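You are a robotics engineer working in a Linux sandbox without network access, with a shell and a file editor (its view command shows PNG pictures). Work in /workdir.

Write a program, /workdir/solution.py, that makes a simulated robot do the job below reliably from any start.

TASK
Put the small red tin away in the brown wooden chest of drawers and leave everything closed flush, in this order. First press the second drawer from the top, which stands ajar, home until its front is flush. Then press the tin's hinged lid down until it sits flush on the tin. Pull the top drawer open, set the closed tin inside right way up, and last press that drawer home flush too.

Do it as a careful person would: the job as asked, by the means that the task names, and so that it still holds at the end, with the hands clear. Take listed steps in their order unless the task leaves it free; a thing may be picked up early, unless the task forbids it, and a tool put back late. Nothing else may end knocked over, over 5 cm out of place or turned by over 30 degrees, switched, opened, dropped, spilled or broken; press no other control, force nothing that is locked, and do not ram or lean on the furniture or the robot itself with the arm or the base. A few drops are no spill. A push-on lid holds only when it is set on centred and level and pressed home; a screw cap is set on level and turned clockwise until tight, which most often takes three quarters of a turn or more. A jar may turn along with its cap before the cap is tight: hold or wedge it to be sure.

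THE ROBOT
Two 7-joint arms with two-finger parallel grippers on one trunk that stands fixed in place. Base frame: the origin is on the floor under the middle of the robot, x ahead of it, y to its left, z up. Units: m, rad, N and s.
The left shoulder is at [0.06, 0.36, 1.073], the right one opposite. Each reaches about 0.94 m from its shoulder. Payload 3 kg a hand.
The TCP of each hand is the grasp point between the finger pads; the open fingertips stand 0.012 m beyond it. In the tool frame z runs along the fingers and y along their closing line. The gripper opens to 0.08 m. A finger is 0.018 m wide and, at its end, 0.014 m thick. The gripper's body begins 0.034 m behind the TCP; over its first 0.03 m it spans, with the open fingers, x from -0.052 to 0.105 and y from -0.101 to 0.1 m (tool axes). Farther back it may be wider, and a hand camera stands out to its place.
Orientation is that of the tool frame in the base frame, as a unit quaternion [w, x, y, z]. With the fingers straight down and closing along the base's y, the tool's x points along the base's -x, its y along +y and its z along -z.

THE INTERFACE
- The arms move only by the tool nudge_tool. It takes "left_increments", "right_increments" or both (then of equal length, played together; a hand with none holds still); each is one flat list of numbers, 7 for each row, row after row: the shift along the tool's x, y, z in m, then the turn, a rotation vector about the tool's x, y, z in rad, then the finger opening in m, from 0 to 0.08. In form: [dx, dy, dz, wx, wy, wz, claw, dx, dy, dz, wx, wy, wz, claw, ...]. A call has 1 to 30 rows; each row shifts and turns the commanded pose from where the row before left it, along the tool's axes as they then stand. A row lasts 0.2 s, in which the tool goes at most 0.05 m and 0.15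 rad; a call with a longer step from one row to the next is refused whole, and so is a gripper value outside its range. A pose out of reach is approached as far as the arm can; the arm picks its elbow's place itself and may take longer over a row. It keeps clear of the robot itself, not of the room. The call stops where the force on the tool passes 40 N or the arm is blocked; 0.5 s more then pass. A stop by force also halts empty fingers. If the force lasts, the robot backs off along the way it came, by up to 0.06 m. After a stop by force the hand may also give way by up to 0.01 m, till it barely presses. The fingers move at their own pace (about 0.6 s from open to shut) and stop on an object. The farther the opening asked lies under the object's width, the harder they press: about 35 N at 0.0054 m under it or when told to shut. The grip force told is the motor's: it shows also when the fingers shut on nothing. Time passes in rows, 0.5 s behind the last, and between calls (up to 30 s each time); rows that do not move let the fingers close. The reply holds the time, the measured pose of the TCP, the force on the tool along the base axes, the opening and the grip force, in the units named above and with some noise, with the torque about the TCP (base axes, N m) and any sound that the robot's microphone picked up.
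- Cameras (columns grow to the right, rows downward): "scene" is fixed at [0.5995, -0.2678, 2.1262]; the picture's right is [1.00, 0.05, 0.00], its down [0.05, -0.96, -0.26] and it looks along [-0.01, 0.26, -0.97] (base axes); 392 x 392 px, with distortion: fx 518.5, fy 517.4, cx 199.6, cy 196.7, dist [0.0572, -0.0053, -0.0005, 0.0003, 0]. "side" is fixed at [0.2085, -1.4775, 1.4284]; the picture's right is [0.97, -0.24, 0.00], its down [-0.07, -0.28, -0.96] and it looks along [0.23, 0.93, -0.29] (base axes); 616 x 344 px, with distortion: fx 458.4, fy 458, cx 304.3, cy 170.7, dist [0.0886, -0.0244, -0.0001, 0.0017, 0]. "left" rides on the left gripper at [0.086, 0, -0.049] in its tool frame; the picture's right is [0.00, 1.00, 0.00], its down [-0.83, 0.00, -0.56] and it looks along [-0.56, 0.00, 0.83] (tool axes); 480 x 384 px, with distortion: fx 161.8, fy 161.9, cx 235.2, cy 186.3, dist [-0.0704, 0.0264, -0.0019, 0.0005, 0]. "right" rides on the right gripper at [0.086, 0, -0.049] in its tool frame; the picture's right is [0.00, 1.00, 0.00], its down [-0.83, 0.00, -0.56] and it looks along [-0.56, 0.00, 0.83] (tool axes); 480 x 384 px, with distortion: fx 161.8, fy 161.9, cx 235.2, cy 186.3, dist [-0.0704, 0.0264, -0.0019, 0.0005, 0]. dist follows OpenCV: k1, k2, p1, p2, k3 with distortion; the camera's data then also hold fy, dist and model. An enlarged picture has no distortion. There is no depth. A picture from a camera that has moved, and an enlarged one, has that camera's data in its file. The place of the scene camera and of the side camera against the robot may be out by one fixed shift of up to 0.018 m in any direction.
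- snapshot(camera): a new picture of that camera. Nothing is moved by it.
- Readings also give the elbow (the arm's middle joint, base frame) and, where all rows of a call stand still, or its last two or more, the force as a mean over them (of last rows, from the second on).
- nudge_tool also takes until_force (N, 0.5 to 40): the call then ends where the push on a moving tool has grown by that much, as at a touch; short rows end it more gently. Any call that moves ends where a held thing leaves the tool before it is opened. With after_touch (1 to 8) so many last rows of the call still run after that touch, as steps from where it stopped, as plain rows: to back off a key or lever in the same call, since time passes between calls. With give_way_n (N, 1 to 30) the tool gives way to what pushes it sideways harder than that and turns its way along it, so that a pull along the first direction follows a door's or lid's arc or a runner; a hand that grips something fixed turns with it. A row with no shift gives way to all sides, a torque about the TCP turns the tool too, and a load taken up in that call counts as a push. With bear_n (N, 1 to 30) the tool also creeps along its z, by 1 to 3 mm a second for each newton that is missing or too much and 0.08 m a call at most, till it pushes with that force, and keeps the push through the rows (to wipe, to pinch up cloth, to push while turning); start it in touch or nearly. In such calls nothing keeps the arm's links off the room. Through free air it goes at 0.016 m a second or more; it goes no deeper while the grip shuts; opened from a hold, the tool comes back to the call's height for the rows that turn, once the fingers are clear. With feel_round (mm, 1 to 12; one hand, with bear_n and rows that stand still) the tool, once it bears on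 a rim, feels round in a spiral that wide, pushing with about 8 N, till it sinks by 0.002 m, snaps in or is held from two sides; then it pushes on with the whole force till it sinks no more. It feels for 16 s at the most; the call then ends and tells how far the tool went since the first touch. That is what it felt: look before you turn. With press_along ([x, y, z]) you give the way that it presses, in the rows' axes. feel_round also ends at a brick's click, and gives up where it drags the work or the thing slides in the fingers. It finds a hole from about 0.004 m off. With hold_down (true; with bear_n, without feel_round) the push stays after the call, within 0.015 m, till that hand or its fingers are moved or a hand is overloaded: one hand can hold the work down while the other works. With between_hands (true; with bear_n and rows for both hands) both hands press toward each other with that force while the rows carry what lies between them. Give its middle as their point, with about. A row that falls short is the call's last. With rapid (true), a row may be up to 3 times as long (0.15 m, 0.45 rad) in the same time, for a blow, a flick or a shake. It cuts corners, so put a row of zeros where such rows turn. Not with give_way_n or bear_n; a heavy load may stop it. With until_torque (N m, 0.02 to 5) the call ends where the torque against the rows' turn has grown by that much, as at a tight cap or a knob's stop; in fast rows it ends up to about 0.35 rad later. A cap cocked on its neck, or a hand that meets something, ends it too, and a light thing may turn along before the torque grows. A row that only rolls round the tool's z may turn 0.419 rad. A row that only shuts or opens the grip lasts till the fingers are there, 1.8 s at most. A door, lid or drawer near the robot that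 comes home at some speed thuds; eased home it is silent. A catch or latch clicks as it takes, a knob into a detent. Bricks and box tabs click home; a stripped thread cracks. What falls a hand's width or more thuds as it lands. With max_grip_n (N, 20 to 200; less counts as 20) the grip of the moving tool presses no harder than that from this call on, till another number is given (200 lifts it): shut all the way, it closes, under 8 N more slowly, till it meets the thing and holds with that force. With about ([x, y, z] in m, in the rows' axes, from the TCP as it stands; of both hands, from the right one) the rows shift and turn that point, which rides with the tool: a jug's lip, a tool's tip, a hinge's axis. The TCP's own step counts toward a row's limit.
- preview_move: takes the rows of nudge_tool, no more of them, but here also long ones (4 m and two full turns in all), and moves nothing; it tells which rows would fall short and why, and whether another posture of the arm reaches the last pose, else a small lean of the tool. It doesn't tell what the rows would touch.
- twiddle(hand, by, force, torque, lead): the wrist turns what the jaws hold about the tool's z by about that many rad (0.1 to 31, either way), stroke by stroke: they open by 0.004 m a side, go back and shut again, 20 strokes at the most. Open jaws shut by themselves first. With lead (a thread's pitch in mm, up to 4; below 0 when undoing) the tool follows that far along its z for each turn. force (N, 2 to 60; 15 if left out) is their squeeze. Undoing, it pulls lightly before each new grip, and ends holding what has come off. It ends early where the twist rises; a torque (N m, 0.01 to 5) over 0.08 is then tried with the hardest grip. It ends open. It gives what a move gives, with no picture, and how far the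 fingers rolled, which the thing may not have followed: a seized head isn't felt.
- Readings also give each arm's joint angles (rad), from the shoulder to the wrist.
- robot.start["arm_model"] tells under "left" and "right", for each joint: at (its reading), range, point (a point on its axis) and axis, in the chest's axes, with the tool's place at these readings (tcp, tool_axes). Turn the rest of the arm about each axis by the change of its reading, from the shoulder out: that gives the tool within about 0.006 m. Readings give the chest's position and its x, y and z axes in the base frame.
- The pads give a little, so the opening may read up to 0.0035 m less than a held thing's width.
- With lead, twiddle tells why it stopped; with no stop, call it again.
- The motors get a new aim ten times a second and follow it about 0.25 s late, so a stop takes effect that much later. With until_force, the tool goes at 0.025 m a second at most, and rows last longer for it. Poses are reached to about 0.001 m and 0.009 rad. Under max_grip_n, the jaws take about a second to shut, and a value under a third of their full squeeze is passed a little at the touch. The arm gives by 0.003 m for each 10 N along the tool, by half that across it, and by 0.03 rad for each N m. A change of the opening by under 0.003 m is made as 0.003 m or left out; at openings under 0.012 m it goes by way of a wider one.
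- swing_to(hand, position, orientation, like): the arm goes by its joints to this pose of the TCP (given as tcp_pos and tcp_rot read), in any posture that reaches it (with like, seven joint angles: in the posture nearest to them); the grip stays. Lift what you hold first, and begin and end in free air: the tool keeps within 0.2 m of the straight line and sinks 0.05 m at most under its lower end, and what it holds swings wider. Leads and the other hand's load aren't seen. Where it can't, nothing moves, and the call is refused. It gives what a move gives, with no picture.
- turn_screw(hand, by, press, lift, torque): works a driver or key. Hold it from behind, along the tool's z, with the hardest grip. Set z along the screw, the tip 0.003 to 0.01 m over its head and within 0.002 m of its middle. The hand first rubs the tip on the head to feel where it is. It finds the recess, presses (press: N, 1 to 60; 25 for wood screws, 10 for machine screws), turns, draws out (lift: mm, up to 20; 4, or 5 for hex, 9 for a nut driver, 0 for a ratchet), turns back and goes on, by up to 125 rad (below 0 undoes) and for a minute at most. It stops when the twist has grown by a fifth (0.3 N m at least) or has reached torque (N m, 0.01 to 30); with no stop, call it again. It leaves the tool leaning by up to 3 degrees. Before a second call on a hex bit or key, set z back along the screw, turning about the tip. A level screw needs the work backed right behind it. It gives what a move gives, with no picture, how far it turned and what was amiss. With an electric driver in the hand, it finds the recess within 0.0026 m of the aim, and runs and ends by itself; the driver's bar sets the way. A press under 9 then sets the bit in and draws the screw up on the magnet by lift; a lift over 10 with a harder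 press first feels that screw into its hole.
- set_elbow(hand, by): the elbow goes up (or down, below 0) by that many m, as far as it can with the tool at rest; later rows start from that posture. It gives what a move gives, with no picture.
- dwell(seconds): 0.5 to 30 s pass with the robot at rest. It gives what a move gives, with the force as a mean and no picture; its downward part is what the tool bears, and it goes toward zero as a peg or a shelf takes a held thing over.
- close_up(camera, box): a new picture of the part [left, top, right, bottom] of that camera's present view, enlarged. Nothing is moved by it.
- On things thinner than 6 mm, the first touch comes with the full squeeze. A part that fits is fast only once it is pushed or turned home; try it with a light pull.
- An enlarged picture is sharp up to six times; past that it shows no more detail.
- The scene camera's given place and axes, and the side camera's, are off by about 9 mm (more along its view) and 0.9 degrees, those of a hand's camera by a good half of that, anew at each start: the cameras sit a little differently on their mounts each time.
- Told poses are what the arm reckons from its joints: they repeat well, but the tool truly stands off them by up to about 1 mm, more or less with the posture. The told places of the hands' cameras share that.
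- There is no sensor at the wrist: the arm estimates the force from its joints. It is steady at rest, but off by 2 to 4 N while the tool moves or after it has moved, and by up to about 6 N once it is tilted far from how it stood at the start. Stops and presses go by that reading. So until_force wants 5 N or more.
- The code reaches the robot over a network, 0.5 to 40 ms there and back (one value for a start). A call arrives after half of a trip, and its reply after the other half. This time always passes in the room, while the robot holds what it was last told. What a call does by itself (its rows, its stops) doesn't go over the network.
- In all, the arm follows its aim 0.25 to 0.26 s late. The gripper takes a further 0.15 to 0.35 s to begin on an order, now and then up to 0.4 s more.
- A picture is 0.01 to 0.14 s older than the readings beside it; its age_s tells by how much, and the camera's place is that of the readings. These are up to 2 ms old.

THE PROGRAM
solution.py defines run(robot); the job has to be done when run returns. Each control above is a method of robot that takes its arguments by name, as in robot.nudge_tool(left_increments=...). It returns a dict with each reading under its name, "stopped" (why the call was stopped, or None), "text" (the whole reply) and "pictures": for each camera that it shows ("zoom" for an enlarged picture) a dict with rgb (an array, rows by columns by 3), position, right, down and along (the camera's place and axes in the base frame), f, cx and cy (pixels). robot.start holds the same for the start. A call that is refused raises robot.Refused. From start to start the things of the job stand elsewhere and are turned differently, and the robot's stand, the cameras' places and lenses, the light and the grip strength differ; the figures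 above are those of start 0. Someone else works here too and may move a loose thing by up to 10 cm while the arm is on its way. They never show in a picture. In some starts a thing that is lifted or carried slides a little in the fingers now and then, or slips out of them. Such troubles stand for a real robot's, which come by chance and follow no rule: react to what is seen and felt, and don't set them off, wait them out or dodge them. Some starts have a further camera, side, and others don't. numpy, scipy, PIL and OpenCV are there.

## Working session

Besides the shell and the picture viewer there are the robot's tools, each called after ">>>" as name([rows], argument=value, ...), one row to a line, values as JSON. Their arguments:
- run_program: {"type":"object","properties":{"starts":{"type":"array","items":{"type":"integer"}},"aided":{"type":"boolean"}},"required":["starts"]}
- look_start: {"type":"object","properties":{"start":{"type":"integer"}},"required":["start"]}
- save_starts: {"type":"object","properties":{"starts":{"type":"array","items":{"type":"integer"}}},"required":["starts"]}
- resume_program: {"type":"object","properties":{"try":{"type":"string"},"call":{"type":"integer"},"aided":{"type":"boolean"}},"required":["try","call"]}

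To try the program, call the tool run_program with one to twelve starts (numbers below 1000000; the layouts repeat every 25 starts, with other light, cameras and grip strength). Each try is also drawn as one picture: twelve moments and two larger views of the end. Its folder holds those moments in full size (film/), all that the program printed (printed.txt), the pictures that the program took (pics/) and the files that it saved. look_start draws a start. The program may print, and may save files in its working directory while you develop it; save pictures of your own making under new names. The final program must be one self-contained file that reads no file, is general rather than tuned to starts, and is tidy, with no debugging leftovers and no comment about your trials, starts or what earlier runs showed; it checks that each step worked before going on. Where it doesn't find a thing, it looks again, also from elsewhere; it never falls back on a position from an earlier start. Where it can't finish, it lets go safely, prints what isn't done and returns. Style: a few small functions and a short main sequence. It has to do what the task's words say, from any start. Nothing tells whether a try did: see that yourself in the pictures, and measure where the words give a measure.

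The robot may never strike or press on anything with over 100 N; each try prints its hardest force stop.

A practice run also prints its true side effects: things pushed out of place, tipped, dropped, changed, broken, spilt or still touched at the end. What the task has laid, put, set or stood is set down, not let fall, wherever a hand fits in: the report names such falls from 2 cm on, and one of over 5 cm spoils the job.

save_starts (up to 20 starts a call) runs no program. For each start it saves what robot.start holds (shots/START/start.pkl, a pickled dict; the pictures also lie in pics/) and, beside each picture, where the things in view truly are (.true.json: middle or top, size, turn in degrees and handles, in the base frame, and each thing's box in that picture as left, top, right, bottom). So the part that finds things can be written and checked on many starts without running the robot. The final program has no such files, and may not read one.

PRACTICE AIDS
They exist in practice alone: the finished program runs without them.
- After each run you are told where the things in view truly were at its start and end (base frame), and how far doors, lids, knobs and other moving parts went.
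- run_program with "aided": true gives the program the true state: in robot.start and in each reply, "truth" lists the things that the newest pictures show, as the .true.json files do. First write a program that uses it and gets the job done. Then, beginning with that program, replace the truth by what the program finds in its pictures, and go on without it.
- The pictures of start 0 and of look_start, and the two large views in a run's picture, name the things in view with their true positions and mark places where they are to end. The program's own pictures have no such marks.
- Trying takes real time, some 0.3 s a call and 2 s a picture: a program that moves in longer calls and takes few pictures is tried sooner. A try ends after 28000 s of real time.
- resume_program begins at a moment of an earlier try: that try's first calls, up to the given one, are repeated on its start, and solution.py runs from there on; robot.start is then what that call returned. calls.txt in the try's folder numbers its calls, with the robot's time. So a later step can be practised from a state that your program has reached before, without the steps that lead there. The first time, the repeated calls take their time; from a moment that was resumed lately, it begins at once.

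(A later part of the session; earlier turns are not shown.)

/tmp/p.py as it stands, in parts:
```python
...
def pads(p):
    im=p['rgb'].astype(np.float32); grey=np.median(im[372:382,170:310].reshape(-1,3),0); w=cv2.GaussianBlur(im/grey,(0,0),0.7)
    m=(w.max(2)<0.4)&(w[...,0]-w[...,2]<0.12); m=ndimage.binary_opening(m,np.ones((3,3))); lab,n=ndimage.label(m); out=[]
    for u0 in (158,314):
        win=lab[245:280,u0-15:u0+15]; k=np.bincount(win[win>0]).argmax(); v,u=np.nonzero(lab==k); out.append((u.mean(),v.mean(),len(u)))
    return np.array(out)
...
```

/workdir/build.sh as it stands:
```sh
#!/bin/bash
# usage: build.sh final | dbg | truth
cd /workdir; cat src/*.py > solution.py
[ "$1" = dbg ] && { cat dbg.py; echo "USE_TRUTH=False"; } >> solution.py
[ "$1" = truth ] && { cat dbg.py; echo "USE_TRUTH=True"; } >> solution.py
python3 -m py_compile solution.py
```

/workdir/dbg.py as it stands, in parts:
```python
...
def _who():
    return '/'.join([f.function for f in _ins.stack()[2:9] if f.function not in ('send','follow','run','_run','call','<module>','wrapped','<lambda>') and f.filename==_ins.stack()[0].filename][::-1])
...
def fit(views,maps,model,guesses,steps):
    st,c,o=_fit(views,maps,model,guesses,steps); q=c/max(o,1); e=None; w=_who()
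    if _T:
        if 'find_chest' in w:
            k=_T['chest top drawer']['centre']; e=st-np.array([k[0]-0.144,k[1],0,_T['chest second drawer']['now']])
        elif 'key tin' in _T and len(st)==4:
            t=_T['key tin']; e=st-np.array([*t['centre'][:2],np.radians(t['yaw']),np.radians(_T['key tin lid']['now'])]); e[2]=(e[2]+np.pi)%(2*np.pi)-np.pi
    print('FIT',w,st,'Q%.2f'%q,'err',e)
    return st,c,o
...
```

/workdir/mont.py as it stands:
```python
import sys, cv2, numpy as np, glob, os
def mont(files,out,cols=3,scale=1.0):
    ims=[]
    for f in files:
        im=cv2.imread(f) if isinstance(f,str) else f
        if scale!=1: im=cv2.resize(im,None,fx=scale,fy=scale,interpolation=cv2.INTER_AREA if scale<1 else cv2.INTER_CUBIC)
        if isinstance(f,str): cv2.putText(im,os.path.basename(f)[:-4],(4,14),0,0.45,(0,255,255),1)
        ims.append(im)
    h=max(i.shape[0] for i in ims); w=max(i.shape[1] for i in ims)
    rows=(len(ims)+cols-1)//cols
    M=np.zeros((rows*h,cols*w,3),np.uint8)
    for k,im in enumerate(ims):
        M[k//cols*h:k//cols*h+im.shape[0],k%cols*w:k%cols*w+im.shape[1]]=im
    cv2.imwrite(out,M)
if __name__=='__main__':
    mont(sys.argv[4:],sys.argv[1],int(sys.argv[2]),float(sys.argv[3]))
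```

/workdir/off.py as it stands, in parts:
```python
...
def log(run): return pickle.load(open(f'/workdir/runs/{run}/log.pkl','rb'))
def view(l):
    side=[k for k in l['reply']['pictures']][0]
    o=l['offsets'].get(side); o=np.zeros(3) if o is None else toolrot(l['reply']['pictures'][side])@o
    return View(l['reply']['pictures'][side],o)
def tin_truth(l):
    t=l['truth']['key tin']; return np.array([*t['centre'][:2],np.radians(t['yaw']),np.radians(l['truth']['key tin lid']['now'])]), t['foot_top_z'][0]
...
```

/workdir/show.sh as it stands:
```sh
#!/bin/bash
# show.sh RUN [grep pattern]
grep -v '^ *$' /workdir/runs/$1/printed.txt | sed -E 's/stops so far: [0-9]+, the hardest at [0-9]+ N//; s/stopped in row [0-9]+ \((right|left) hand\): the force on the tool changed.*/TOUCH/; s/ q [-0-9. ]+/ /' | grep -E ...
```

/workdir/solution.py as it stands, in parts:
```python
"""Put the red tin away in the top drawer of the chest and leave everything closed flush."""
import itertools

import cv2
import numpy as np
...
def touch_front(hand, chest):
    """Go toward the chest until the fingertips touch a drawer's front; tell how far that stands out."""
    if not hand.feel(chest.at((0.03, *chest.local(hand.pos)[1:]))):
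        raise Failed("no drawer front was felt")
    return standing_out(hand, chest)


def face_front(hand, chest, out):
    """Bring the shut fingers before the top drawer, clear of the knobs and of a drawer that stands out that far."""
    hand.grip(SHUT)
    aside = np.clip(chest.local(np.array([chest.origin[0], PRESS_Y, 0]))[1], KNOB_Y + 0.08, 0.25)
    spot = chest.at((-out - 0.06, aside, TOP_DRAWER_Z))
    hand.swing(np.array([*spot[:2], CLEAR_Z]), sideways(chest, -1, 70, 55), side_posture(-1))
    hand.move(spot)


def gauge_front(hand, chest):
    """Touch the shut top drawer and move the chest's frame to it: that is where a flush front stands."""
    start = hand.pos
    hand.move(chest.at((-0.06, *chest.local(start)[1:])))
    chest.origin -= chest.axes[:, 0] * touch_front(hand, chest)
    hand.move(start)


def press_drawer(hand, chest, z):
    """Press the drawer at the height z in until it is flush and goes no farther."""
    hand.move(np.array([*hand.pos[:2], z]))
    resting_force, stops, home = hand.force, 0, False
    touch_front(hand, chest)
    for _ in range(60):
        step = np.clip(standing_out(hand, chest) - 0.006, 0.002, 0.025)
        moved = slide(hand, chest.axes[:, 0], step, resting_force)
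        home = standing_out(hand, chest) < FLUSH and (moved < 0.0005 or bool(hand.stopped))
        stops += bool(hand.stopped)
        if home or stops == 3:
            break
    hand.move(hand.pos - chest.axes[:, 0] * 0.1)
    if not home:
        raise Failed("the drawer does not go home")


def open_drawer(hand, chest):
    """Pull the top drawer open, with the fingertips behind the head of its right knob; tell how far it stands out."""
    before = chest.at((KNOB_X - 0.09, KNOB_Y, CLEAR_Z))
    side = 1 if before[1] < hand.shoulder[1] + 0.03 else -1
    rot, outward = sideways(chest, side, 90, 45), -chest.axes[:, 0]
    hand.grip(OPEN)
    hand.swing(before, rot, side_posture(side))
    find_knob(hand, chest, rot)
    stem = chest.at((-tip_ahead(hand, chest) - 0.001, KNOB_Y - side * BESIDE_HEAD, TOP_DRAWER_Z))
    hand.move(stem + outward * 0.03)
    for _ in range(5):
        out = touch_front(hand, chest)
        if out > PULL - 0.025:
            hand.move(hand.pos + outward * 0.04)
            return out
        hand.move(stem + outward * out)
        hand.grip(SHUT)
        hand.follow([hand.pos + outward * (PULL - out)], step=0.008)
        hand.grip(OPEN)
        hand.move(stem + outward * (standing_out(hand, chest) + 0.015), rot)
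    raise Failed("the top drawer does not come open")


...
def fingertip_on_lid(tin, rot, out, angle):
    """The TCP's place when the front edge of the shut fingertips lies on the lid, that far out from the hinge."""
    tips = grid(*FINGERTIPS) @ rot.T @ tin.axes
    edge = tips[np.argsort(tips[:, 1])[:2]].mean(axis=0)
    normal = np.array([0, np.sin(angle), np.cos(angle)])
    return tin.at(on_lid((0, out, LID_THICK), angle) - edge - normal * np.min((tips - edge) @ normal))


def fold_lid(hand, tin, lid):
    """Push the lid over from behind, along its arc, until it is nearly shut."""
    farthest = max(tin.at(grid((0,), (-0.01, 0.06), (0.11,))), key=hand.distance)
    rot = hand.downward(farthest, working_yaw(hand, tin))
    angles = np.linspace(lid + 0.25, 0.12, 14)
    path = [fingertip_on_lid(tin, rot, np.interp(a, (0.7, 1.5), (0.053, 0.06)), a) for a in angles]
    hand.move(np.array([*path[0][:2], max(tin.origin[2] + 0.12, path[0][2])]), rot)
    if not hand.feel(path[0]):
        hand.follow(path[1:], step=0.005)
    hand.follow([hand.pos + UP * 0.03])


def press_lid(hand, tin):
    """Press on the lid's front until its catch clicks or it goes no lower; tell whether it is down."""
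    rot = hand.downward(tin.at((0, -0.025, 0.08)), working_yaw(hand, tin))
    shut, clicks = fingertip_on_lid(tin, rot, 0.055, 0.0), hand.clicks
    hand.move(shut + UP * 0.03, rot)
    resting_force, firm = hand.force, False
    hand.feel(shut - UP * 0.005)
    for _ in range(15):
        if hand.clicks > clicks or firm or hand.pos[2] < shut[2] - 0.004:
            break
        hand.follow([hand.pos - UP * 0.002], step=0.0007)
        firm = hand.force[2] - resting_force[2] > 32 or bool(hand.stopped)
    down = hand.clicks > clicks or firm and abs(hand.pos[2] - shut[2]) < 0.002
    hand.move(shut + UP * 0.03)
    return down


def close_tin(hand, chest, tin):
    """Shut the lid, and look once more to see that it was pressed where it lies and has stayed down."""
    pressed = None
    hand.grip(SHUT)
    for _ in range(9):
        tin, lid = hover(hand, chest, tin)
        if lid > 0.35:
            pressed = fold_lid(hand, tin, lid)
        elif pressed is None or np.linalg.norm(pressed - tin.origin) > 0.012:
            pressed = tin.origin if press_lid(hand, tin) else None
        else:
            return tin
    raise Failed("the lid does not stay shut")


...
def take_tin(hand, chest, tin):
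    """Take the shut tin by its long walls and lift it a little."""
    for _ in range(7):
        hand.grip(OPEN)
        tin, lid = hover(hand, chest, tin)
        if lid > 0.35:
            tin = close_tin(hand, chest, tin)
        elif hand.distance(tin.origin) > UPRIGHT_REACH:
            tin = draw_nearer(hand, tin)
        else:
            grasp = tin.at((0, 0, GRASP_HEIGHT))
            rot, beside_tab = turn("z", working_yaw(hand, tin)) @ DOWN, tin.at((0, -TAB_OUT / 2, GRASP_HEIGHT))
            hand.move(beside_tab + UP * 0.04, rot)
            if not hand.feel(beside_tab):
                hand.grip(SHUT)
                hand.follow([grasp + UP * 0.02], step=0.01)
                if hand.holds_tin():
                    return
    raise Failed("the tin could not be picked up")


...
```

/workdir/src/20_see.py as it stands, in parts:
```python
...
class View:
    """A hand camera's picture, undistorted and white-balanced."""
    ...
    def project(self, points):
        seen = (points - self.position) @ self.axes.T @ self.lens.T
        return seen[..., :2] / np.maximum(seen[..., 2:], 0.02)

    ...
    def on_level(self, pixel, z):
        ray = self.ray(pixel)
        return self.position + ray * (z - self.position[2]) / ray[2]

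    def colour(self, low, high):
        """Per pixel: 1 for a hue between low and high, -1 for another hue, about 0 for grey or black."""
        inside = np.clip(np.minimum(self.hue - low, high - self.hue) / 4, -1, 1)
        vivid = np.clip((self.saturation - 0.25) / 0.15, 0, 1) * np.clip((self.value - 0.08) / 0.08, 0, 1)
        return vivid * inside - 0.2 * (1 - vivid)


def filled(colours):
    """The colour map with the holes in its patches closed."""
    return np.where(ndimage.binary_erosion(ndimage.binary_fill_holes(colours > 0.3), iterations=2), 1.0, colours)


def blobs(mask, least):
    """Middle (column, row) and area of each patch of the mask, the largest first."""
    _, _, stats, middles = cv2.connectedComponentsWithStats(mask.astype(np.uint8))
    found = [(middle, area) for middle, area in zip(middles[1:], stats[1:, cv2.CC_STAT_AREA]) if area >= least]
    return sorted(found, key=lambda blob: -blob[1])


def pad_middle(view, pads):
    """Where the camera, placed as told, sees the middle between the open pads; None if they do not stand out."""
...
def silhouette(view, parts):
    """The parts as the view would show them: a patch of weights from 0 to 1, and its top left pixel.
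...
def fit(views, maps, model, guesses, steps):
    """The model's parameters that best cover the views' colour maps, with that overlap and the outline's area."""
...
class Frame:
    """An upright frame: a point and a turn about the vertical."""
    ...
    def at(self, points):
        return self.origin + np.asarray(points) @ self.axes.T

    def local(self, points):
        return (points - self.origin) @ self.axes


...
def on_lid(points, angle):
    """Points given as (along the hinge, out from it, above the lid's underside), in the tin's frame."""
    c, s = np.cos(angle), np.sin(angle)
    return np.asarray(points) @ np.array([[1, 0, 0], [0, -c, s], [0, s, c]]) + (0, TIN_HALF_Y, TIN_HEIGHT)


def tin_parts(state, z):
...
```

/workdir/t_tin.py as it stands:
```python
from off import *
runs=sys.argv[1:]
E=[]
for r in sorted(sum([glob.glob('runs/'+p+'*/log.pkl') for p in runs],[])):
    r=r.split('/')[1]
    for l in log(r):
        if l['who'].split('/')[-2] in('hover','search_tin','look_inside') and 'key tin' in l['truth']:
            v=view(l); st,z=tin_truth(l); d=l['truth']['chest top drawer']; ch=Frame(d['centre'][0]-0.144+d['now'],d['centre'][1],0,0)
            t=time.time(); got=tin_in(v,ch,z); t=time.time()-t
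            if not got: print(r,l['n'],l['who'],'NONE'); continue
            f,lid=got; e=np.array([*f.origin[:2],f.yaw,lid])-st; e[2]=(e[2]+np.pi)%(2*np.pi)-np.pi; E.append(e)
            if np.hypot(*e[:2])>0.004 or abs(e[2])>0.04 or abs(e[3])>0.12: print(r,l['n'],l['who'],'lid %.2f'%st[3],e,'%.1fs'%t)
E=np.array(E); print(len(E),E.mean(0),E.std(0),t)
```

```bash
cd /workdir && ./show.sh 014_start11 'put_away' 190 | sed 's/put_away.//' | sed -n '3,20p';  ./show.sh 014_start14 'put_away' 190 | sed 's/put_away.//' | sed -n '5,20p'; ./show.sh 014_start14 'press_drawer/slide' 120 | cut -d' ' -f1,5- | tail -8
```

```text
#70 t115.0 take_tin/grip r p [ 0.5   -0.25   1.223] F [-0.5, 1.9, 0.5] o 0.08 
#71 t117.4 take_tin/hover/move r p [ 0.786 -0.345  1.109] F [-1.9, 0.7, 0.4] o 0.08 
FIT take_tin/hover/tin_in [ 0.787 -0.343  2.857 -0.156] Q0.96 err [ 0.001  0.001 -0.006 -0.156]
#73 t119.6 take_tin/move r p [ 0.788 -0.339  1.035] F [-1.5, 0.8, 0.7] o 0.08 
#74 t122.2 take_tin/feel r p [ 0.788 -0.34   0.997] F [-1.4, 0.3, 0.3] o 0.08 
#75 t124.0 take_tin/grip r p [ 0.788 -0.34   0.997] F [-1.5, 0.8, 0.5] o 0.0596 TIN ((0.787, -0.34, 0.993), 164.0, 0, -0.0)
#76 t125.0 take_tin r p [ 0.786 -0.344  1.015] F [-1.2, 1.4, -1.4] o 0.0606 TIN ((0.786, -0.343, 1.004), 164.0, 5, 0.0)
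#77 t128.3 set_down r p [ 0.53  -0.162  1.014] F [-0.7, 0.7, -1.7] o 0.0602 TIN ((0.529, -0.162, 1.003), -180.0, 5, -0.0)
#78 t130.6 set_down r p [ 0.531 -0.161  0.81 ] F [-1.0, 0.4, -1.3] o 0.0602 TIN ((0.53, -0.16, 0.799), -180.0, 5, -0.0)
#79 t133.0 set_down/feel r p [ 0.531 -0.161  0.78 ] F [-1.5, 0.7, 0.7] o 0.0602 TOUCH
#80 t134.3 set_down/grip r p [ 0.531 -0.161  0.78 ] F [-1.8, 1.0, 0.3] o 0.08 TIN ((0.53, -0.154, 0.769), 180.0, 4, 0.0)
#81 t135.5 set_down/move r p [ 0.531 -0.161  0.88 ] F [-0.7, 0.2, -0.2] o 0.08 TIN ((0.528, -0.15, 0.767), 179.0, 0, -0.0)
FIT tin_in [ 0.534 -0.149  3.149 -0.066] Q0.80 err [ 0.006  0.001  0.025 -0.066]
FIT take_tin/hover/tin_in [ 0.798 -0.305  4.537 -0.064] Q0.95 err [-0.001 -0.002 -0.019 -0.064]
#73 t117.8 take_tin/move r p [ 0.794 -0.305  1.037] F [-1.7, 0.3, -0.7] o 0.0797 
#74 t120.5 take_tin/feel r p [ 0.795 -0.304  0.995] F [-0.4, 0.3, 0.3] o 0.0797 
#75 t122.4 take_tin/grip r p [ 0.795 -0.303  0.995] F [-0.5, 0.3, 0.4] o 0.0596 TIN ((0.795, -0.302, 0.993), -100.0, 0, -0.0)
#76 t123.5 take_tin r p [ 0.798 -0.305  1.016] F [-1.5, 1.5, -3.8] o 0.0596 TIN ((0.799, -0.304, 1.014), -100.0, 0, -0.0)
#77 t126.9 set_down r p [ 0.53  -0.112  1.016] F [-0.3, -0.5, -1.5] o 0.0596 TIN ((0.532, -0.112, 1.014), -180.0, 0, -0.0)
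#78 t129.2 set_down r p [ 0.531 -0.111  0.81 ] F [-1.6, 0.3, -0.9] o 0.0596 TIN ((0.533, -0.111, 0.808), 180.0, 0, -0.0)
#79 t132.3 set_down/feel r p [ 0.531 -0.111  0.769] F [0.0, 1.0, 0.8] o 0.0596 TOUCH
#80 t133.7 set_down/grip r p [ 0.531 -0.112  0.769] F [-0.3, 1.3, 0.8] o 0.0797 TIN ((0.534, -0.112, 0.767), 180.0, 0, -0.0)
#81 t134.8 set_down/move r p [ 0.531 -0.112  0.868] F [-1.0, 0.2, -1.4] o 0.0797 
FIT tin_in [ 0.541 -0.111  3.148 -0.292] Q0.79 err [ 0.007  0.001  0.007 -0.292]
#97 p [ 0.582 -0.151  0.831] F [-29.0, -1.3, 0.4] o 0.0 TIN ((0.748, -0.112, 0.767), 180.0, 
#98 p [ 0.608 -0.151  0.831] F [-28.5, -3.4, 0.8] o 0.0 TIN ((0.774, -0.112, 0.767), 180.0, 
#99 p [ 0.619 -0.15   0.831] F [-29.5, -1.7, -0.2] o 0.0 TIN ((0.785, -0.112, 0.767), 180.0,
#100 p [ 0.621 -0.15   0.831] F [-29.4, -2.2, 0.4] o 0.0 TIN ((0.787, -0.112, 0.767), 180.0,
#101 p [ 0.623 -0.15   0.831] F [-29.5, -2.2, 0.2] o 0.0 TIN ((0.789, -0.112, 0.767), 180.0,
#102 p [ 0.625 -0.151  0.831] F [-29.7, -2.5, 0.7] o 0.0 TIN ((0.791, -0.112, 0.767), 180.0,
#103 p [ 0.625 -0.151  0.831] F [-35.0, -4.0, 2.3] o 0.0 TIN ((0.792, -0.112, 0.767), 180.0,
#104 p [ 0.625 -0.151  0.831] F [-39.7, -4.7, 1.2] o 0.0 
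```

```bash
cd /workdir && cat > src/10_head.py <<'E'
"""Put the red tin away in the top drawer of the chest and leave everything closed flush.

The right arm does the job. Its camera finds the chest, the knob and the tin; the drawers' fronts,
the lid and the drawer's floor are then found by touch.
"""
import itertools

import cv2
import numpy as np
from scipy import ndimage
from scipy.optimize import minimize
from scipy.spatial.transform import Rotation

UP = np.array([0.0, 0.0, 1.0])

# Hues, in degrees.
RED, BROWN = (-25, 15), (8, 36)
BRASS_OVER_WOOD = np.array([5, 30])

# The chest, in its own frame: origin on the floor under the middle of its front, x into it.
TOP_Z, TOP_FRONT, TOP_BACK, TOP_HALF = 0.98, -0.035, 0.415, 0.64
TOP_DRAWER_Z, SECOND_DRAWER_Z = 0.83, 0.63      # heights of the knobs
DRAWER_HALF, DRAWER_FLOOR_Z = 0.55, 0.754
KNOB_X, KNOB_Y, KNOB_RADIUS = -0.028, -0.43, 0.014
PULL = 0.265                                    # how far the top drawer is pulled out
FLUSH = 0.003                                   # how far a flush front may be felt to stand out

# The tin, in its own frame: origin under its middle, x along it, the hinge at +y.
TIN_HALF_X, TIN_HALF_Y, TIN_HEIGHT = 0.045, 0.03, 0.026
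LID_THICK, TAB_HALF, TAB_OUT = 0.0025, 0.015, 0.007
GRASP_HEIGHT = 0.016
LID_UP = 0.35                                   # from this angle on the lid is folded over, not pressed

# The hand, in its tool frame.
OPEN, SHUT = 0.08, 0.0
PAD_SPAN, PAD_MIDDLE = 0.09, np.array([0.0, 0.0, 0.0026])   # the open pads as the camera sees them
FINGERTIPS = (-0.009, 0.009), (-0.014, 0.014), (0.012,)     # the end face of the shut fingers

# The arm.
DOWN = np.diag([-1.0, 1.0, -1.0])
DOWN_POSTURE = [0.0, -0.2, 0.0, 2.0, 0.0, 1.4, 0.0]
WRIST_TO_TCP, WRIST_REACH = (0.088, -0.207), 0.705          # (outward, up) with the fingers down
UPRIGHT_REACH = 0.765                                       # for taking the tin with the fingers down
PARKED, READY = np.array([0.28, 0.0, 0.25]), np.array([0.44, 0.11, 0.15])   # from the shoulder
CLEAR_Z = TOP_Z + 0.19


class Failed(Exception):
    """A step that cannot be finished."""


def turn(axis, angle):
    return Rotation.from_euler(axis, angle).as_matrix()


def grid(*values):
    return np.array(list(itertools.product(*values)), float)


def at_height(point, z):
    return np.array([point[0], point[1], z])


E
cat > src/30_hand.py <<'E'
# ---------------------------------------------------------------- moving

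class Hand:
    """One arm with its gripper and camera, moved by poses in the base frame."""

    def __init__(self, robot, side):
        self.robot, self.side = robot, side
        self.shoulder = np.array(robot.start["arm_model"][side]["point"][1]) + robot.start["chest position"]
        self.claw, self.clicks, self.camera_offset = OPEN, 0, np.zeros(3)
        self.read(robot.start)

    def read(self, reply):
        w, x, y, z = reply[self.side + "_tcp_rot"]
        self.rot = Rotation.from_quat([x, y, z, w]).as_matrix()
        self.pos = np.array(reply[self.side + "_tcp_pos"])
        self.force = np.array(reply[self.side + "_force"])
        self.opening = reply[self.side + "_opening"]
        self.stopped = reply["stopped"]
        self.clicks += "click" in reply["text"]

    def send(self, rows, **options):
        for first in range(0, len(rows), 30):
            flat = [float(value) for row in rows[first:first + 30] for value in row]
            self.read(self.robot.nudge_tool(**{self.side + "_increments": flat}, **options))
            if self.stopped:
                return

    def follow(self, points, rot=None, step=0.04, **options):
        """Go through the points in straight lines, reaching the orientation rot at the first."""
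        here, axes, rows = self.pos, self.rot, []
        twist = Rotation.from_matrix(axes.T @ (axes if rot is None else rot)).as_rotvec()
        for point in points:
            count = int(max(np.linalg.norm(point - here) / step, np.linalg.norm(twist) / 0.12)) + 1
            for _ in range(count):
                rows.append([*(point - here) @ axes / count, *twist / count, self.claw])
                axes = axes @ Rotation.from_rotvec(twist / count).as_matrix()
            here, twist = point, np.zeros(3)
        self.send(rows, **options)

    def move(self, pos, rot=None):
        """Go straight to a pose through free air, and make sure of being there."""
        rot = self.rot if rot is None else rot
        for slack in (0.002, 0.002, 0.006):
            self.follow([pos], rot)
            if self.stopped:
                raise Failed(f"the {self.side} arm was stopped on its way: {self.stopped}")
            if np.linalg.norm(self.pos - pos) < slack and np.linalg.norm(self.rot - rot) < 15 * slack:
                return
        raise Failed(f"the {self.side} arm does not reach {np.round(pos, 3)}")

    def feel(self, pos):
        """Go slowly toward pos until something is touched; tell whether it was."""
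        self.follow([pos], step=0.004, until_force=6)
        return bool(self.stopped)

    def swing(self, pos, rot=DOWN, posture=DOWN_POSTURE):
        """Rise over everything at hand on the chest, then go to a pose in the given posture of the arm."""
        if self.pos[2] < CLEAR_Z - 0.01:
            near = self.shoulder + (self.pos - self.shoulder) * min(1.0, 0.68 / self.distance(self.pos))
            self.move(at_height(near, CLEAR_Z))
        x, y, z, w = Rotation.from_matrix(rot).as_quat().tolist()
        self.read(self.robot.swing_to(hand=self.side, position=pos.tolist(), orientation=[w, x, y, z], like=posture))
        if self.stopped:
            raise Failed(f"the {self.side} arm was stopped in a swing: {self.stopped}")

    def grip(self, opening):
        if opening != self.claw:
            self.claw = opening
            self.send([[0, 0, 0, 0, 0, 0, opening]] * 2)

    def holds_tin(self):
        return self.claw == SHUT and abs(self.opening - 2 * TIN_HALF_Y) < 0.012

    def look(self):
        return View(self.robot.snapshot(camera=self.side)["pictures"][self.side], self.rot @ self.camera_offset)

    def distance(self, pos):
        return np.linalg.norm((pos - self.shoulder)[:2])

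    def downward(self, pos, yaw):
        """Fingers down and turned by yaw, leaning out from the shoulder no more than it takes to reach pos."""
        dx, dy, dz = pos - self.shoulder
        for lean in np.radians(np.arange(0, 41, 2)):
            wrist = complex(np.hypot(dx, dy), dz) - complex(*WRIST_TO_TCP) * np.exp(1j * lean)
            if abs(wrist) < WRIST_REACH:
                break
        bearing = np.arctan2(dy, dx)
        return turn("z", bearing) @ turn("y", -lean) @ turn("z", yaw - bearing) @ DOWN


def swing_before(hand, chest, spot, side, roll, lean):
    """Swing over a spot before the chest, fingers toward its front, the wrist to their right (1) or left (-1)."""
    rot = chest.axes @ turn("x", side * np.radians(roll)) @ turn("y", -np.radians(lean)) @ DOWN
    hand.swing(at_height(spot, CLEAR_Z), rot, [0.0, 0.3, -0.8 * side, 2.3, 1.8 * side, 1.7, -0.7 * side])
    hand.move(spot, rot)


E
cat > src/40_find.py <<'E'
# ---------------------------------------------------------------- finding things

def calibrate(hand):
    """Find how far the hand's camera sits off its told place, from where it sees the open pads."""
    for aside, lean in ((0.0, 0.0), (0.0, 0.3), (0.15, 0.3), (-0.15, 0.0), (0.0, -0.3)):
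        hand.move(np.array([0.42, hand.shoulder[1] / 2 + aside, 1.32]), turn("y", -lean) @ DOWN)
        seen = pad_middle(hand.look(), hand.pos + np.outer((-0.5, 0.5), hand.rot[:, 1]) * PAD_SPAN)
        if seen is not None:
            hand.camera_offset = PAD_MIDDLE - (seen - hand.pos) @ hand.rot
            return
    raise Failed(f"the {hand.side} camera does not show its fingers")


def find_chest(hand):
    """The chest's frame, and how far its second drawer stands out."""
    guesses, views = grid(np.arange(0.5, 0.91, 0.05), np.arange(-0.4, 0.41, 0.1), (0,), (0.08,)), []
    for spot in ((0.42, -0.18, 1.32), (0.30, -0.45, 1.30), (0.35, 0.0, 1.25), (0.30, -0.25, 1.40)):
        hand.move(np.array(spot), DOWN)
        views.append(hand.look())
        if len(views) >= 2:
            maps = [view.colour(*BROWN) for view in views]
            (x, y, yaw, ajar), covered, outline = fit(views, maps, chest_parts, guesses, (0.03, 0.05, 0.05, 0.03))
            if covered > 0.4 * outline:
                return Frame(x, y, 0, yaw), ajar
    raise Failed("the chest was not found")


def knob_in(view, chest):
    """The middle of the top drawer's right knob: a disc of its size, yellower than the wood around it."""
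    expected, inward = chest.at((KNOB_X, KNOB_Y, TOP_DRAWER_Z)), chest.axes[:, 0]
    disc = KNOB_RADIUS * np.array([(0, np.cos(a), np.sin(a)) for a in np.arange(24) * np.pi / 12]) @ chest.axes.T
    around, (left, top) = silhouette(view, [(expected + 4 * disc, True)])
    wood = np.median(view.hue[top:top + around.shape[0], left:left + around.shape[1]])
    brass = cv2.GaussianBlur(view.colour(*wood + BRASS_OVER_WOOD).astype(np.float32), (0, 0), 1.0)
    for pixel, area in blobs(brass > 0, 50):
        ray = view.ray(pixel)
        middle = view.position + ray * ((expected - view.position) @ inward) / (ray @ inward)
        _, dy, dz = np.abs((middle - expected) @ chest.axes)
        if dy < 0.08 and dz < 0.015 and 0.55 < area / silhouette(view, [(middle + disc, True)])[0].sum() < 1.5:
            return middle
    return None


def find_knob(hand, chest):
    """Look at the top drawer's right knob, and move the chest's frame sideways to fit it."""
    for aside, back in ((0.0, 0.07), (0.04, 0.09), (-0.03, 0.09), (0.0, 0.12)):
        hand.move(chest.at((KNOB_X - back, KNOB_Y + aside, TOP_DRAWER_Z)))
        knob = knob_in(hand.look(), chest)
        if knob is not None:
            chest.origin += chest.axes[:, 1] * (chest.local(knob)[1] - KNOB_Y)
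            return
    raise Failed("the top drawer's knob was not found")


def level_under(view, chest, pixel):
    """The height at which a tin seen at the pixel stands: on the chest's top, in the open drawer, or None."""
    for z, front, back in ((TOP_Z, TOP_FRONT, TOP_BACK + 0.1), (DRAWER_FLOOR_Z, -PULL, 0.1)):
        x, y, _ = chest.local(view.on_level(pixel, z + TIN_HEIGHT))
        if view.position[2] > z + 0.05 and front < x < back and abs(y) < TOP_HALF:
            return z
    return None


def tin_guess(view, pixel, z, yaw, lid):
    """The state of a tin with that turn and lid angle whose silhouette is centred on the pixel."""
    state = np.array([*view.on_level(pixel, z + TIN_HEIGHT)[:2], yaw, lid])
    for _ in range(2):
        patch, low = silhouette(view, tin_parts(state, z))
        if patch.any():
            middle = low + ndimage.center_of_mass(patch)[::-1]
            state[:2] += (view.on_level(pixel, z + TIN_HEIGHT) - view.on_level(middle, z + TIN_HEIGHT))[:2]
    return state


def tin_in(view, chest):
    """The tin as the view shows it: the red patch that its silhouette fits best, or None."""
    red, best, tin = filled(view.colour(*RED)), 0.65, None
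    for pixel, area in blobs(red > 0.3, 100)[:4]:
        z = level_under(view, chest, pixel)
        if z is None or best > 0.8:
            continue
        guesses = [tin_guess(view, pixel, z, *pose) for pose in grid(np.arange(24) * np.pi / 12, (0.05, 0.5, 1, 1.3, 1.6))]
        state, covered, outline = fit([view], [red], partial(tin_parts, z=z), guesses, (0.006, 0.006, 0.15, 0.15))
        if covered > best * max(area, outline):
            best, tin = covered / max(area, outline), Tin(view, z, *state)
    return tin


def search_tin(hand, chest):
    """Look for the tin from several places over the chest's front."""
    hand.grip(OPEN)
    for aside, lean in ((-0.2, 0.3), (0.0, 0.0), (0.05, 0.3), (-0.45, 0.3), (-0.3, 0.0)):
        spot = chest.at((-0.08, aside, TOP_Z + 0.24))
        spot[1] = np.clip(spot[1], hand.shoulder[1] - 0.35, hand.shoulder[1] + 0.35)
        hand.move(spot, turn("y", -lean) @ DOWN)
        tin = tin_in(hand.look(), chest)
        if tin:
            return tin
    raise Failed("the tin was not found")


def hover(hand, chest, tin):
    """Go over the tin and look, until it is seen where it was expected."""
    for _ in range(6):
        if tin.in_drawer and not hand_fits(chest, tin):
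            raise Failed("the tin lies in the drawer where the hand does not fit")
        spot = tin.at((0, 0, 0.13))
        hand.move(spot, hand.downward(spot, tin.heading))
        seen = tin_in(hand.look(), chest)
        if seen and np.linalg.norm(seen.origin - tin.origin) < 0.025 and abs(np.sin(seen.yaw - tin.yaw)) < 0.35:
            return seen
        tin = seen or search_tin(hand, chest)
    raise Failed("the tin was not seen clearly")


E
cat > src/50_steps.py <<'E'
# ---------------------------------------------------------------- the drawers

def standing_out(hand, chest):
    """How far a front stands out of the chest if the fingertips touch it."""
    return -np.max(chest.local(hand.pos + grid(*FINGERTIPS) @ hand.rot.T)[:, 0])


def touch_front(hand, chest):
    """Go toward the chest until the fingertips touch a drawer's front; tell how far that stands out."""
    if not hand.feel(chest.at((0.03, *chest.local(hand.pos)[1:]))):
        raise Failed("no drawer front was felt")
    return standing_out(hand, chest)


def face_front(hand, chest, out):
    """Bring the shut fingers before the top drawer, clear of the knobs and of a drawer that stands out that far."""
    handy = chest.local(at_height(chest.origin, 0) * (1, 0, 0) + (0, hand.shoulder[1] + 0.21, 0))[1]
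    hand.grip(SHUT)
    swing_before(hand, chest, chest.at((-out - 0.06, np.clip(handy, KNOB_Y + 0.08, 0.25), TOP_DRAWER_Z)), -1, 70, 55)


def gauge_front(hand, chest):
    """Touch the shut top drawer and move the chest's frame to it: that is where a flush front stands."""
    start = hand.pos
    hand.move(chest.at((-0.06, *chest.local(start)[1:])))
    chest.origin -= chest.axes[:, 0] * touch_front(hand, chest)
    hand.move(start)


def press_drawer(hand, chest, z):
    """Press the drawer at the height z in, ever more slowly, until it is flush and goes no farther."""
    hand.move(at_height(hand.pos, z))
    inward, resting_force, stops, home = chest.axes[:, 0], hand.force, 0, False
    touch_front(hand, chest)
    for _ in range(60):
        out, load = standing_out(hand, chest), hand.force - resting_force
        step = np.clip(out - 0.006, 0.002, 0.025)
        give_way = np.clip((load - inward * (load @ inward)) * 0.00015, -0.002, 0.002)
        hand.follow([hand.pos + inward * step + give_way], step=max(step / 3, 0.0007))
        stops += bool(hand.stopped)
        home = standing_out(hand, chest) < FLUSH and (out - standing_out(hand, chest) < 0.0005 or hand.stopped)
        if home or stops == 3:
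            break
    hand.move(hand.pos - inward * 0.1)
    if not home:
        raise Failed("the drawer does not go home")


def open_drawer(hand, chest):
    """Pull the top drawer open, with the fingertips behind the head of its right knob; tell how far it stands out."""
    spot, outward = chest.at((KNOB_X - 0.09, KNOB_Y, TOP_DRAWER_Z)), -chest.axes[:, 0]
    side = 1 if spot[1] < hand.shoulder[1] + 0.03 else -1
    hand.grip(OPEN)
    swing_before(hand, chest, spot, side, 90, 45)
    find_knob(hand, chest)
    tips = chest.local(hand.pos)[0] + standing_out(hand, chest)
    stem, rot = chest.at((tips - 0.001, KNOB_Y - side * 0.013, TOP_DRAWER_Z)), hand.rot
    hand.move(stem + outward * 0.03)
    for _ in range(5):
        out = touch_front(hand, chest)
        if out > PULL - 0.025:
            hand.move(hand.pos + outward * 0.04)
            return out
        hand.move(stem + outward * out)
        hand.grip(SHUT)
        hand.follow([hand.pos + outward * (PULL - out)], step=0.008)
        hand.grip(OPEN)
        hand.move(stem + outward * (standing_out(hand, chest) + 0.015), rot)
    raise Failed("the top drawer does not come open")


# ---------------------------------------------------------------- the tin

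def fingertip_on_lid(tin, rot, out, angle):
    """The TCP's place when the front edge of the shut fingertips lies on the lid, that far out from the hinge."""
    tips = grid(*FINGERTIPS) @ rot.T @ tin.axes
    edge = tips[np.argsort(tips[:, 1])[:2]].mean(axis=0)
    normal = np.array([0, np.sin(angle), np.cos(angle)])
    return tin.at(on_lid((0, out, LID_THICK), angle) - edge - normal * np.min((tips - edge) @ normal))


def fold_lid(hand, tin):
    """Push the lid over from behind, along its arc, until it is nearly shut."""
    rot = hand.downward(max(tin.at(grid((0,), (-0.01, 0.06), (0.11,))), key=hand.distance), tin.heading)
    angles = np.linspace(tin.lid + 0.25, 0.12, 14)
    path = [fingertip_on_lid(tin, rot, np.interp(a, (0.7, 1.5), (0.053, 0.06)), a) for a in angles]
    hand.move(at_height(path[0], max(tin.origin[2] + 0.12, path[0][2])), rot)
    if not hand.feel(path[0]):
        hand.follow(path[1:], step=0.005)
    hand.follow([hand.pos + UP * 0.03])


def press_lid(hand, tin):
    """Press on the lid's front until its catch clicks or it goes no lower; tell whether it is down."""
    rot = hand.downward(tin.at((0, -0.025, 0.08)), tin.heading)
    shut, clicks = fingertip_on_lid(tin, rot, 0.055, 0.0), hand.clicks
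    hand.move(shut + UP * 0.03, rot)
    resting_force, firm = hand.force, False
    hand.feel(shut - UP * 0.005)
    for _ in range(15):
        if hand.clicks > clicks or firm or hand.pos[2] < shut[2] - 0.004:
            break
        hand.follow([hand.pos - UP * 0.002], step=0.0007)
        firm = hand.force[2] - resting_force[2] > 32 or hand.stopped
    down = hand.clicks > clicks or (firm and abs(hand.pos[2] - shut[2]) < 0.002)
    hand.move(shut + UP * 0.03)
    return down


def close_tin(hand, chest, tin):
    """Shut the lid, and look once more to see that it was pressed where it lies and has stayed down."""
    pressed_at = None
    for _ in range(9):
        tin = hover(hand, chest, tin)
        if tin.lid < LID_UP and pressed_at is not None and np.linalg.norm(pressed_at - tin.origin) < 0.012:
            return tin
        hand.grip(SHUT)
        pressed_at = None
        if tin.lid >= LID_UP:
            fold_lid(hand, tin)
        elif press_lid(hand, tin):
            pressed_at = tin.origin
    raise Failed("the lid does not stay shut")


def draw_nearer(hand, tin):
    """Slide the shut tin toward the shoulder under a fingertip."""
    above = tin.at((0, 0, TIN_HEIGHT + 0.035))
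    shift = (hand.shoulder - above) * (1, 1, 0) * (1 - (UPRIGHT_REACH - 0.02) / hand.distance(above))
    hand.grip(SHUT)
    hand.move(above, hand.downward(above, tin.heading))
    if hand.feel(above - UP * 0.03):
        hand.follow([hand.pos - UP * 0.003, hand.pos - UP * 0.003 + shift], step=0.006)
        tin.origin += shift
    hand.move(hand.pos + UP * 0.03)


def take_tin(hand, chest, tin):
    """Take the shut tin by its long walls; give the way from its middle to its tab, in the tool's axes."""
    for _ in range(7):
        hand.grip(OPEN)
        tin = hover(hand, chest, tin)
        if tin.lid >= LID_UP:
            tin = close_tin(hand, chest, tin)
        elif hand.distance(tin.origin) > UPRIGHT_REACH:
            draw_nearer(hand, tin)
        else:
            hand.move(tin.at((0, -TAB_OUT / 2, GRASP_HEIGHT + 0.04)), turn("z", tin.heading) @ DOWN)
            if not hand.feel(tin.at((0, -TAB_OUT / 2, GRASP_HEIGHT))):
                hand.grip(SHUT)
                if hand.holds_tin():
                    return -tin.axes[:, 1] @ hand.rot
                hand.grip(OPEN)
            hand.move(hand.pos + UP * 0.05)
    raise Failed("the tin could not be picked up")


def set_down(hand, chest, tab):
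    """Carry the tin low over the top, lower it until it stands in the drawer, and let go; False if it slips out."""
    spot, low = drawer_spot(chest), hand.pos[2] + 0.02
    legs = ((at_height(hand.pos, low), hand.rot, 0.01), (at_height(spot, low), chest.axes @ DOWN, 0.025),
            (spot + UP * (GRASP_HEIGHT + 0.04), chest.axes @ DOWN, 0.025))
    for point, rot, step in legs:
        if hand.holds_tin():
            hand.follow([point], rot, step)
        if hand.holds_tin() and np.linalg.norm(hand.pos - point) > 0.01:
            raise Failed("the way into the drawer is blocked")
    stands = hand.holds_tin() and hand.feel(spot) and hand.holds_tin()
    hand.grip(OPEN)
    hand.follow([hand.pos + hand.rot @ tab * TAB_OUT / 2])
    hand.move(at_height(hand.pos, max(TOP_Z, hand.pos[2]) + 0.06))
    return stands


def put_away(hand, chest, tin):
    """Set the tin in the open drawer and see that it stands there shut; start over wherever it slips out."""
    hand.swing(hand.shoulder + READY)
    for _ in range(5):
        stands = set_down(hand, chest, take_tin(hand, chest, tin))
        tin = tin_in(hand.look(), chest) or search_tin(hand, chest)
        if tin.in_drawer and tin.lid < LID_UP:
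            if not stands and not tin.lettered:
                raise Failed("the tin slipped and does not lie right way up")
            if stands or not hand_fits(chest, tin):
                return
        tin = close_tin(hand, chest, tin)
    raise Failed("the tin keeps slipping out of the fingers")


# ---------------------------------------------------------------- the job

def let_go(hand):
    """Stand the tin on what is under it if it is held, open the fingers and draw them back."""
    if hand.holds_tin():
        hand.feel(at_height(hand.pos, DRAWER_FLOOR_Z))
    hand.grip(OPEN)
    hand.follow([hand.pos - hand.rot[:, 2] * 0.08], step=0.004, until_force=10)


def run(robot):
    left, right = Hand(robot, "left"), Hand(robot, "right")
    undone = ["press the second drawer home", "shut the tin", "open the top drawer", "set the tin inside",
              "press the top drawer home"]
    try:
        left.move(left.shoulder + PARKED)
        calibrate(right)
        chest, ajar = find_chest(right)
        face_front(right, chest, ajar)
        gauge_front(right, chest)
        press_drawer(right, chest, SECOND_DRAWER_Z + 0.03)
        undone.pop(0)
        right.swing(right.shoulder + READY)
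        tin = close_tin(right, chest, search_tin(right, chest))
        undone.pop(0)
        out = open_drawer(right, chest)
        undone.pop(0)
        put_away(right, chest, tin)
        undone.pop(0)
        face_front(right, chest, out)
        press_drawer(right, chest, TOP_DRAWER_Z)
        undone.pop(0)
        right.swing(right.shoulder + PARKED)
    except (Failed, robot.Refused) as trouble:
        let_go(right)
        print(f"Stopped: {trouble}. Not done: {'; '.join(undone) or 'park the arm'}.")
E
python3 - <<'E'
def sub(f,a,b):
    s=open(f).read(); assert s.count(a)==1,(f,a,s.count(a)); open(f,'w').write(s.replace(a,b))
sub('src/10_head.py','import itertools\n','import itertools\nfrom functools import partial\n')
sub('src/10_head.py',"FLUSH = 0.003 ","SET_X = -0.11                                   # where the hand fits between that drawer's front and the top\nFLUSH = 0.003 ")
sub('src/50_steps.py',"spot, low = drawer_spot(chest), hand.pos[2] + 0.02","spot, low = chest.at((SET_X, 0, DRAWER_FLOOR_Z)), hand.pos[2] + 0.02")
sub('src/50_steps.py',"handy = chest.local(at_height(chest.origin, 0) * (1, 0, 0) + (0, hand.shoulder[1] + 0.21, 0))[1]","handy = hand.shoulder[1] + 0.21 - chest.origin[1]")
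s=open('src/20_see.py').read()
s=s.rstrip('\n')+'''


class Tin(Frame):
    """The tin as a view shows it."""

    def __init__(self, view, z, x, y, yaw, lid):
        super().__init__(x, y, z, yaw)
        self.lid, self.in_drawer = max(lid, 0.0), z < TOP_Z
        self.heading = (yaw + np.pi / 2) % np.pi - np.pi / 2    # of a hand across it, its camera on the near side
        label = view.project(self.at(grid(np.linspace(-0.02, 0.02, 21), np.linspace(-0.006, 0.006, 7), (TIN_HEIGHT,))))
        self.lettered = np.mean(ndimage.map_coordinates(view.saturation, label.T[::-1], order=1, cval=1) < 0.45) > 0.08


def hand_fits(chest, tin):
    """Whether the hand has room to get at a tin that lies in the open drawer."""
    x, y, _ = chest.local(tin.origin)
    return abs(x - SET_X) < 0.02 and abs(y) < 0.25 and abs(tin.heading - chest.yaw) < 0.3


'''
open('src/20_see.py','w').write(s)
sub('dbg.py',"e=None; w=_who()","e=None; w=_who()")
sub('t_tin.py',"got=tin_in(v,ch,z)","got=tin_in(v,ch)")
sub('t_tin.py',"f,lid=got;","f,lid=got,got.lid; (st[3]<0.2 and not f.lettered or abs(f.origin[2]-z)>0.02) and print(r,l['n'],'LABEL/LEVEL');")
sub('t_tin.py',"'look_inside'","'put_away'")
E
./build.sh dbg; python3 t_tin.py 014_start1[0-4] | tail; python3 - <<'E'
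from off import *
import off
# scores of red patches that are not the tin
for r in ('014_start10','014_start13','014_start15','013_start9','011_start6','011_start8'):
    for l in log(r):
        if l['who'].split('/')[-2] in('search_tin','calibrate'):
            v=view(l); d=l['truth']['chest top drawer']; ch=Frame(d['centre'][0]-0.144+d['now'],d['centre'][1],0,0); st,z=tin_truth(l)
            red=filled(v.colour(*RED)); o=[]
            for pixel,area in blobs(red>0.3,100)[:4]:
                z=level_under(v,ch,pixel)
                if z is None: continue
                g=[tin_guess(v,pixel,z,*p) for p in grid(np.arange(24)*np.pi/12,(0.05,0.5,1,1.3,1.6))]
                s,c,a=fit([v],[red],partial(tin_parts,z=z),g,(0.006,0.006,0.15,0.15)); o.append('%s%.2f(%d)'%('TIN' if np.hypot(*(s-st)[:2])<0.04 else 'z%.1f:'%z,c/max(a,area),area))
            print(r,l['who'][:6],*o)
E
```

```text
014_start10 33 search_tin/look lid 1.57 [ 0.008 -0.001  0.04  -0.074] 1.5s
014_start10 83 put_away/look lid -0.00 [ 0.009 -0.001 -0.014  0.   ] 1.7s
014_start11 82 put_away/look lid -0.00 [0.006 0.001 0.025 0.   ] 1.2s
014_start12 82 put_away/look lid -0.00 [0.009 0.001 0.021 0.   ] 1.7s
014_start13 77 put_away/look lid -0.00 [ 0.007 -0.     0.01   0.   ] 1.4s
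014_start14 82 put_away/look lid -0.00 [0.007 0.001 0.007 0.   ] 1.2s
30 [ 0.002 -0.     0.005  0.005] [0.003 0.001 0.013 0.03 ] 1.1920692920684814
014_start10 calibr TIN0.74(746) z1.0:0.39(440)
014_start10 search TIN0.88(1789) z1.0:0.25(216)
014_start13 calibr TIN0.81(1002) z1.0:0.48(541)
014_start13 search TIN0.95(1983) z1.0:0.20(216)
014_start15 calibr TIN0.88(585) z1.0:0.44(408)
014_start15 search TIN0.95(1433) z1.0:0.13(192)
013_start9 calibr TIN0.88(566) z1.0:0.41(473)
013_start9 search TIN0.91(1142) z1.0:0.50(226)
011_start6 calibr TIN0.90(598) z1.0:0.44(473)
011_start6 search TIN0.91(1288) z1.0:0.12(197)
011_start8 calibr TIN0.74(613) z1.0:0.17(137)
011_start8 search TIN0.95(1137) z1.0:0.26(199)
```

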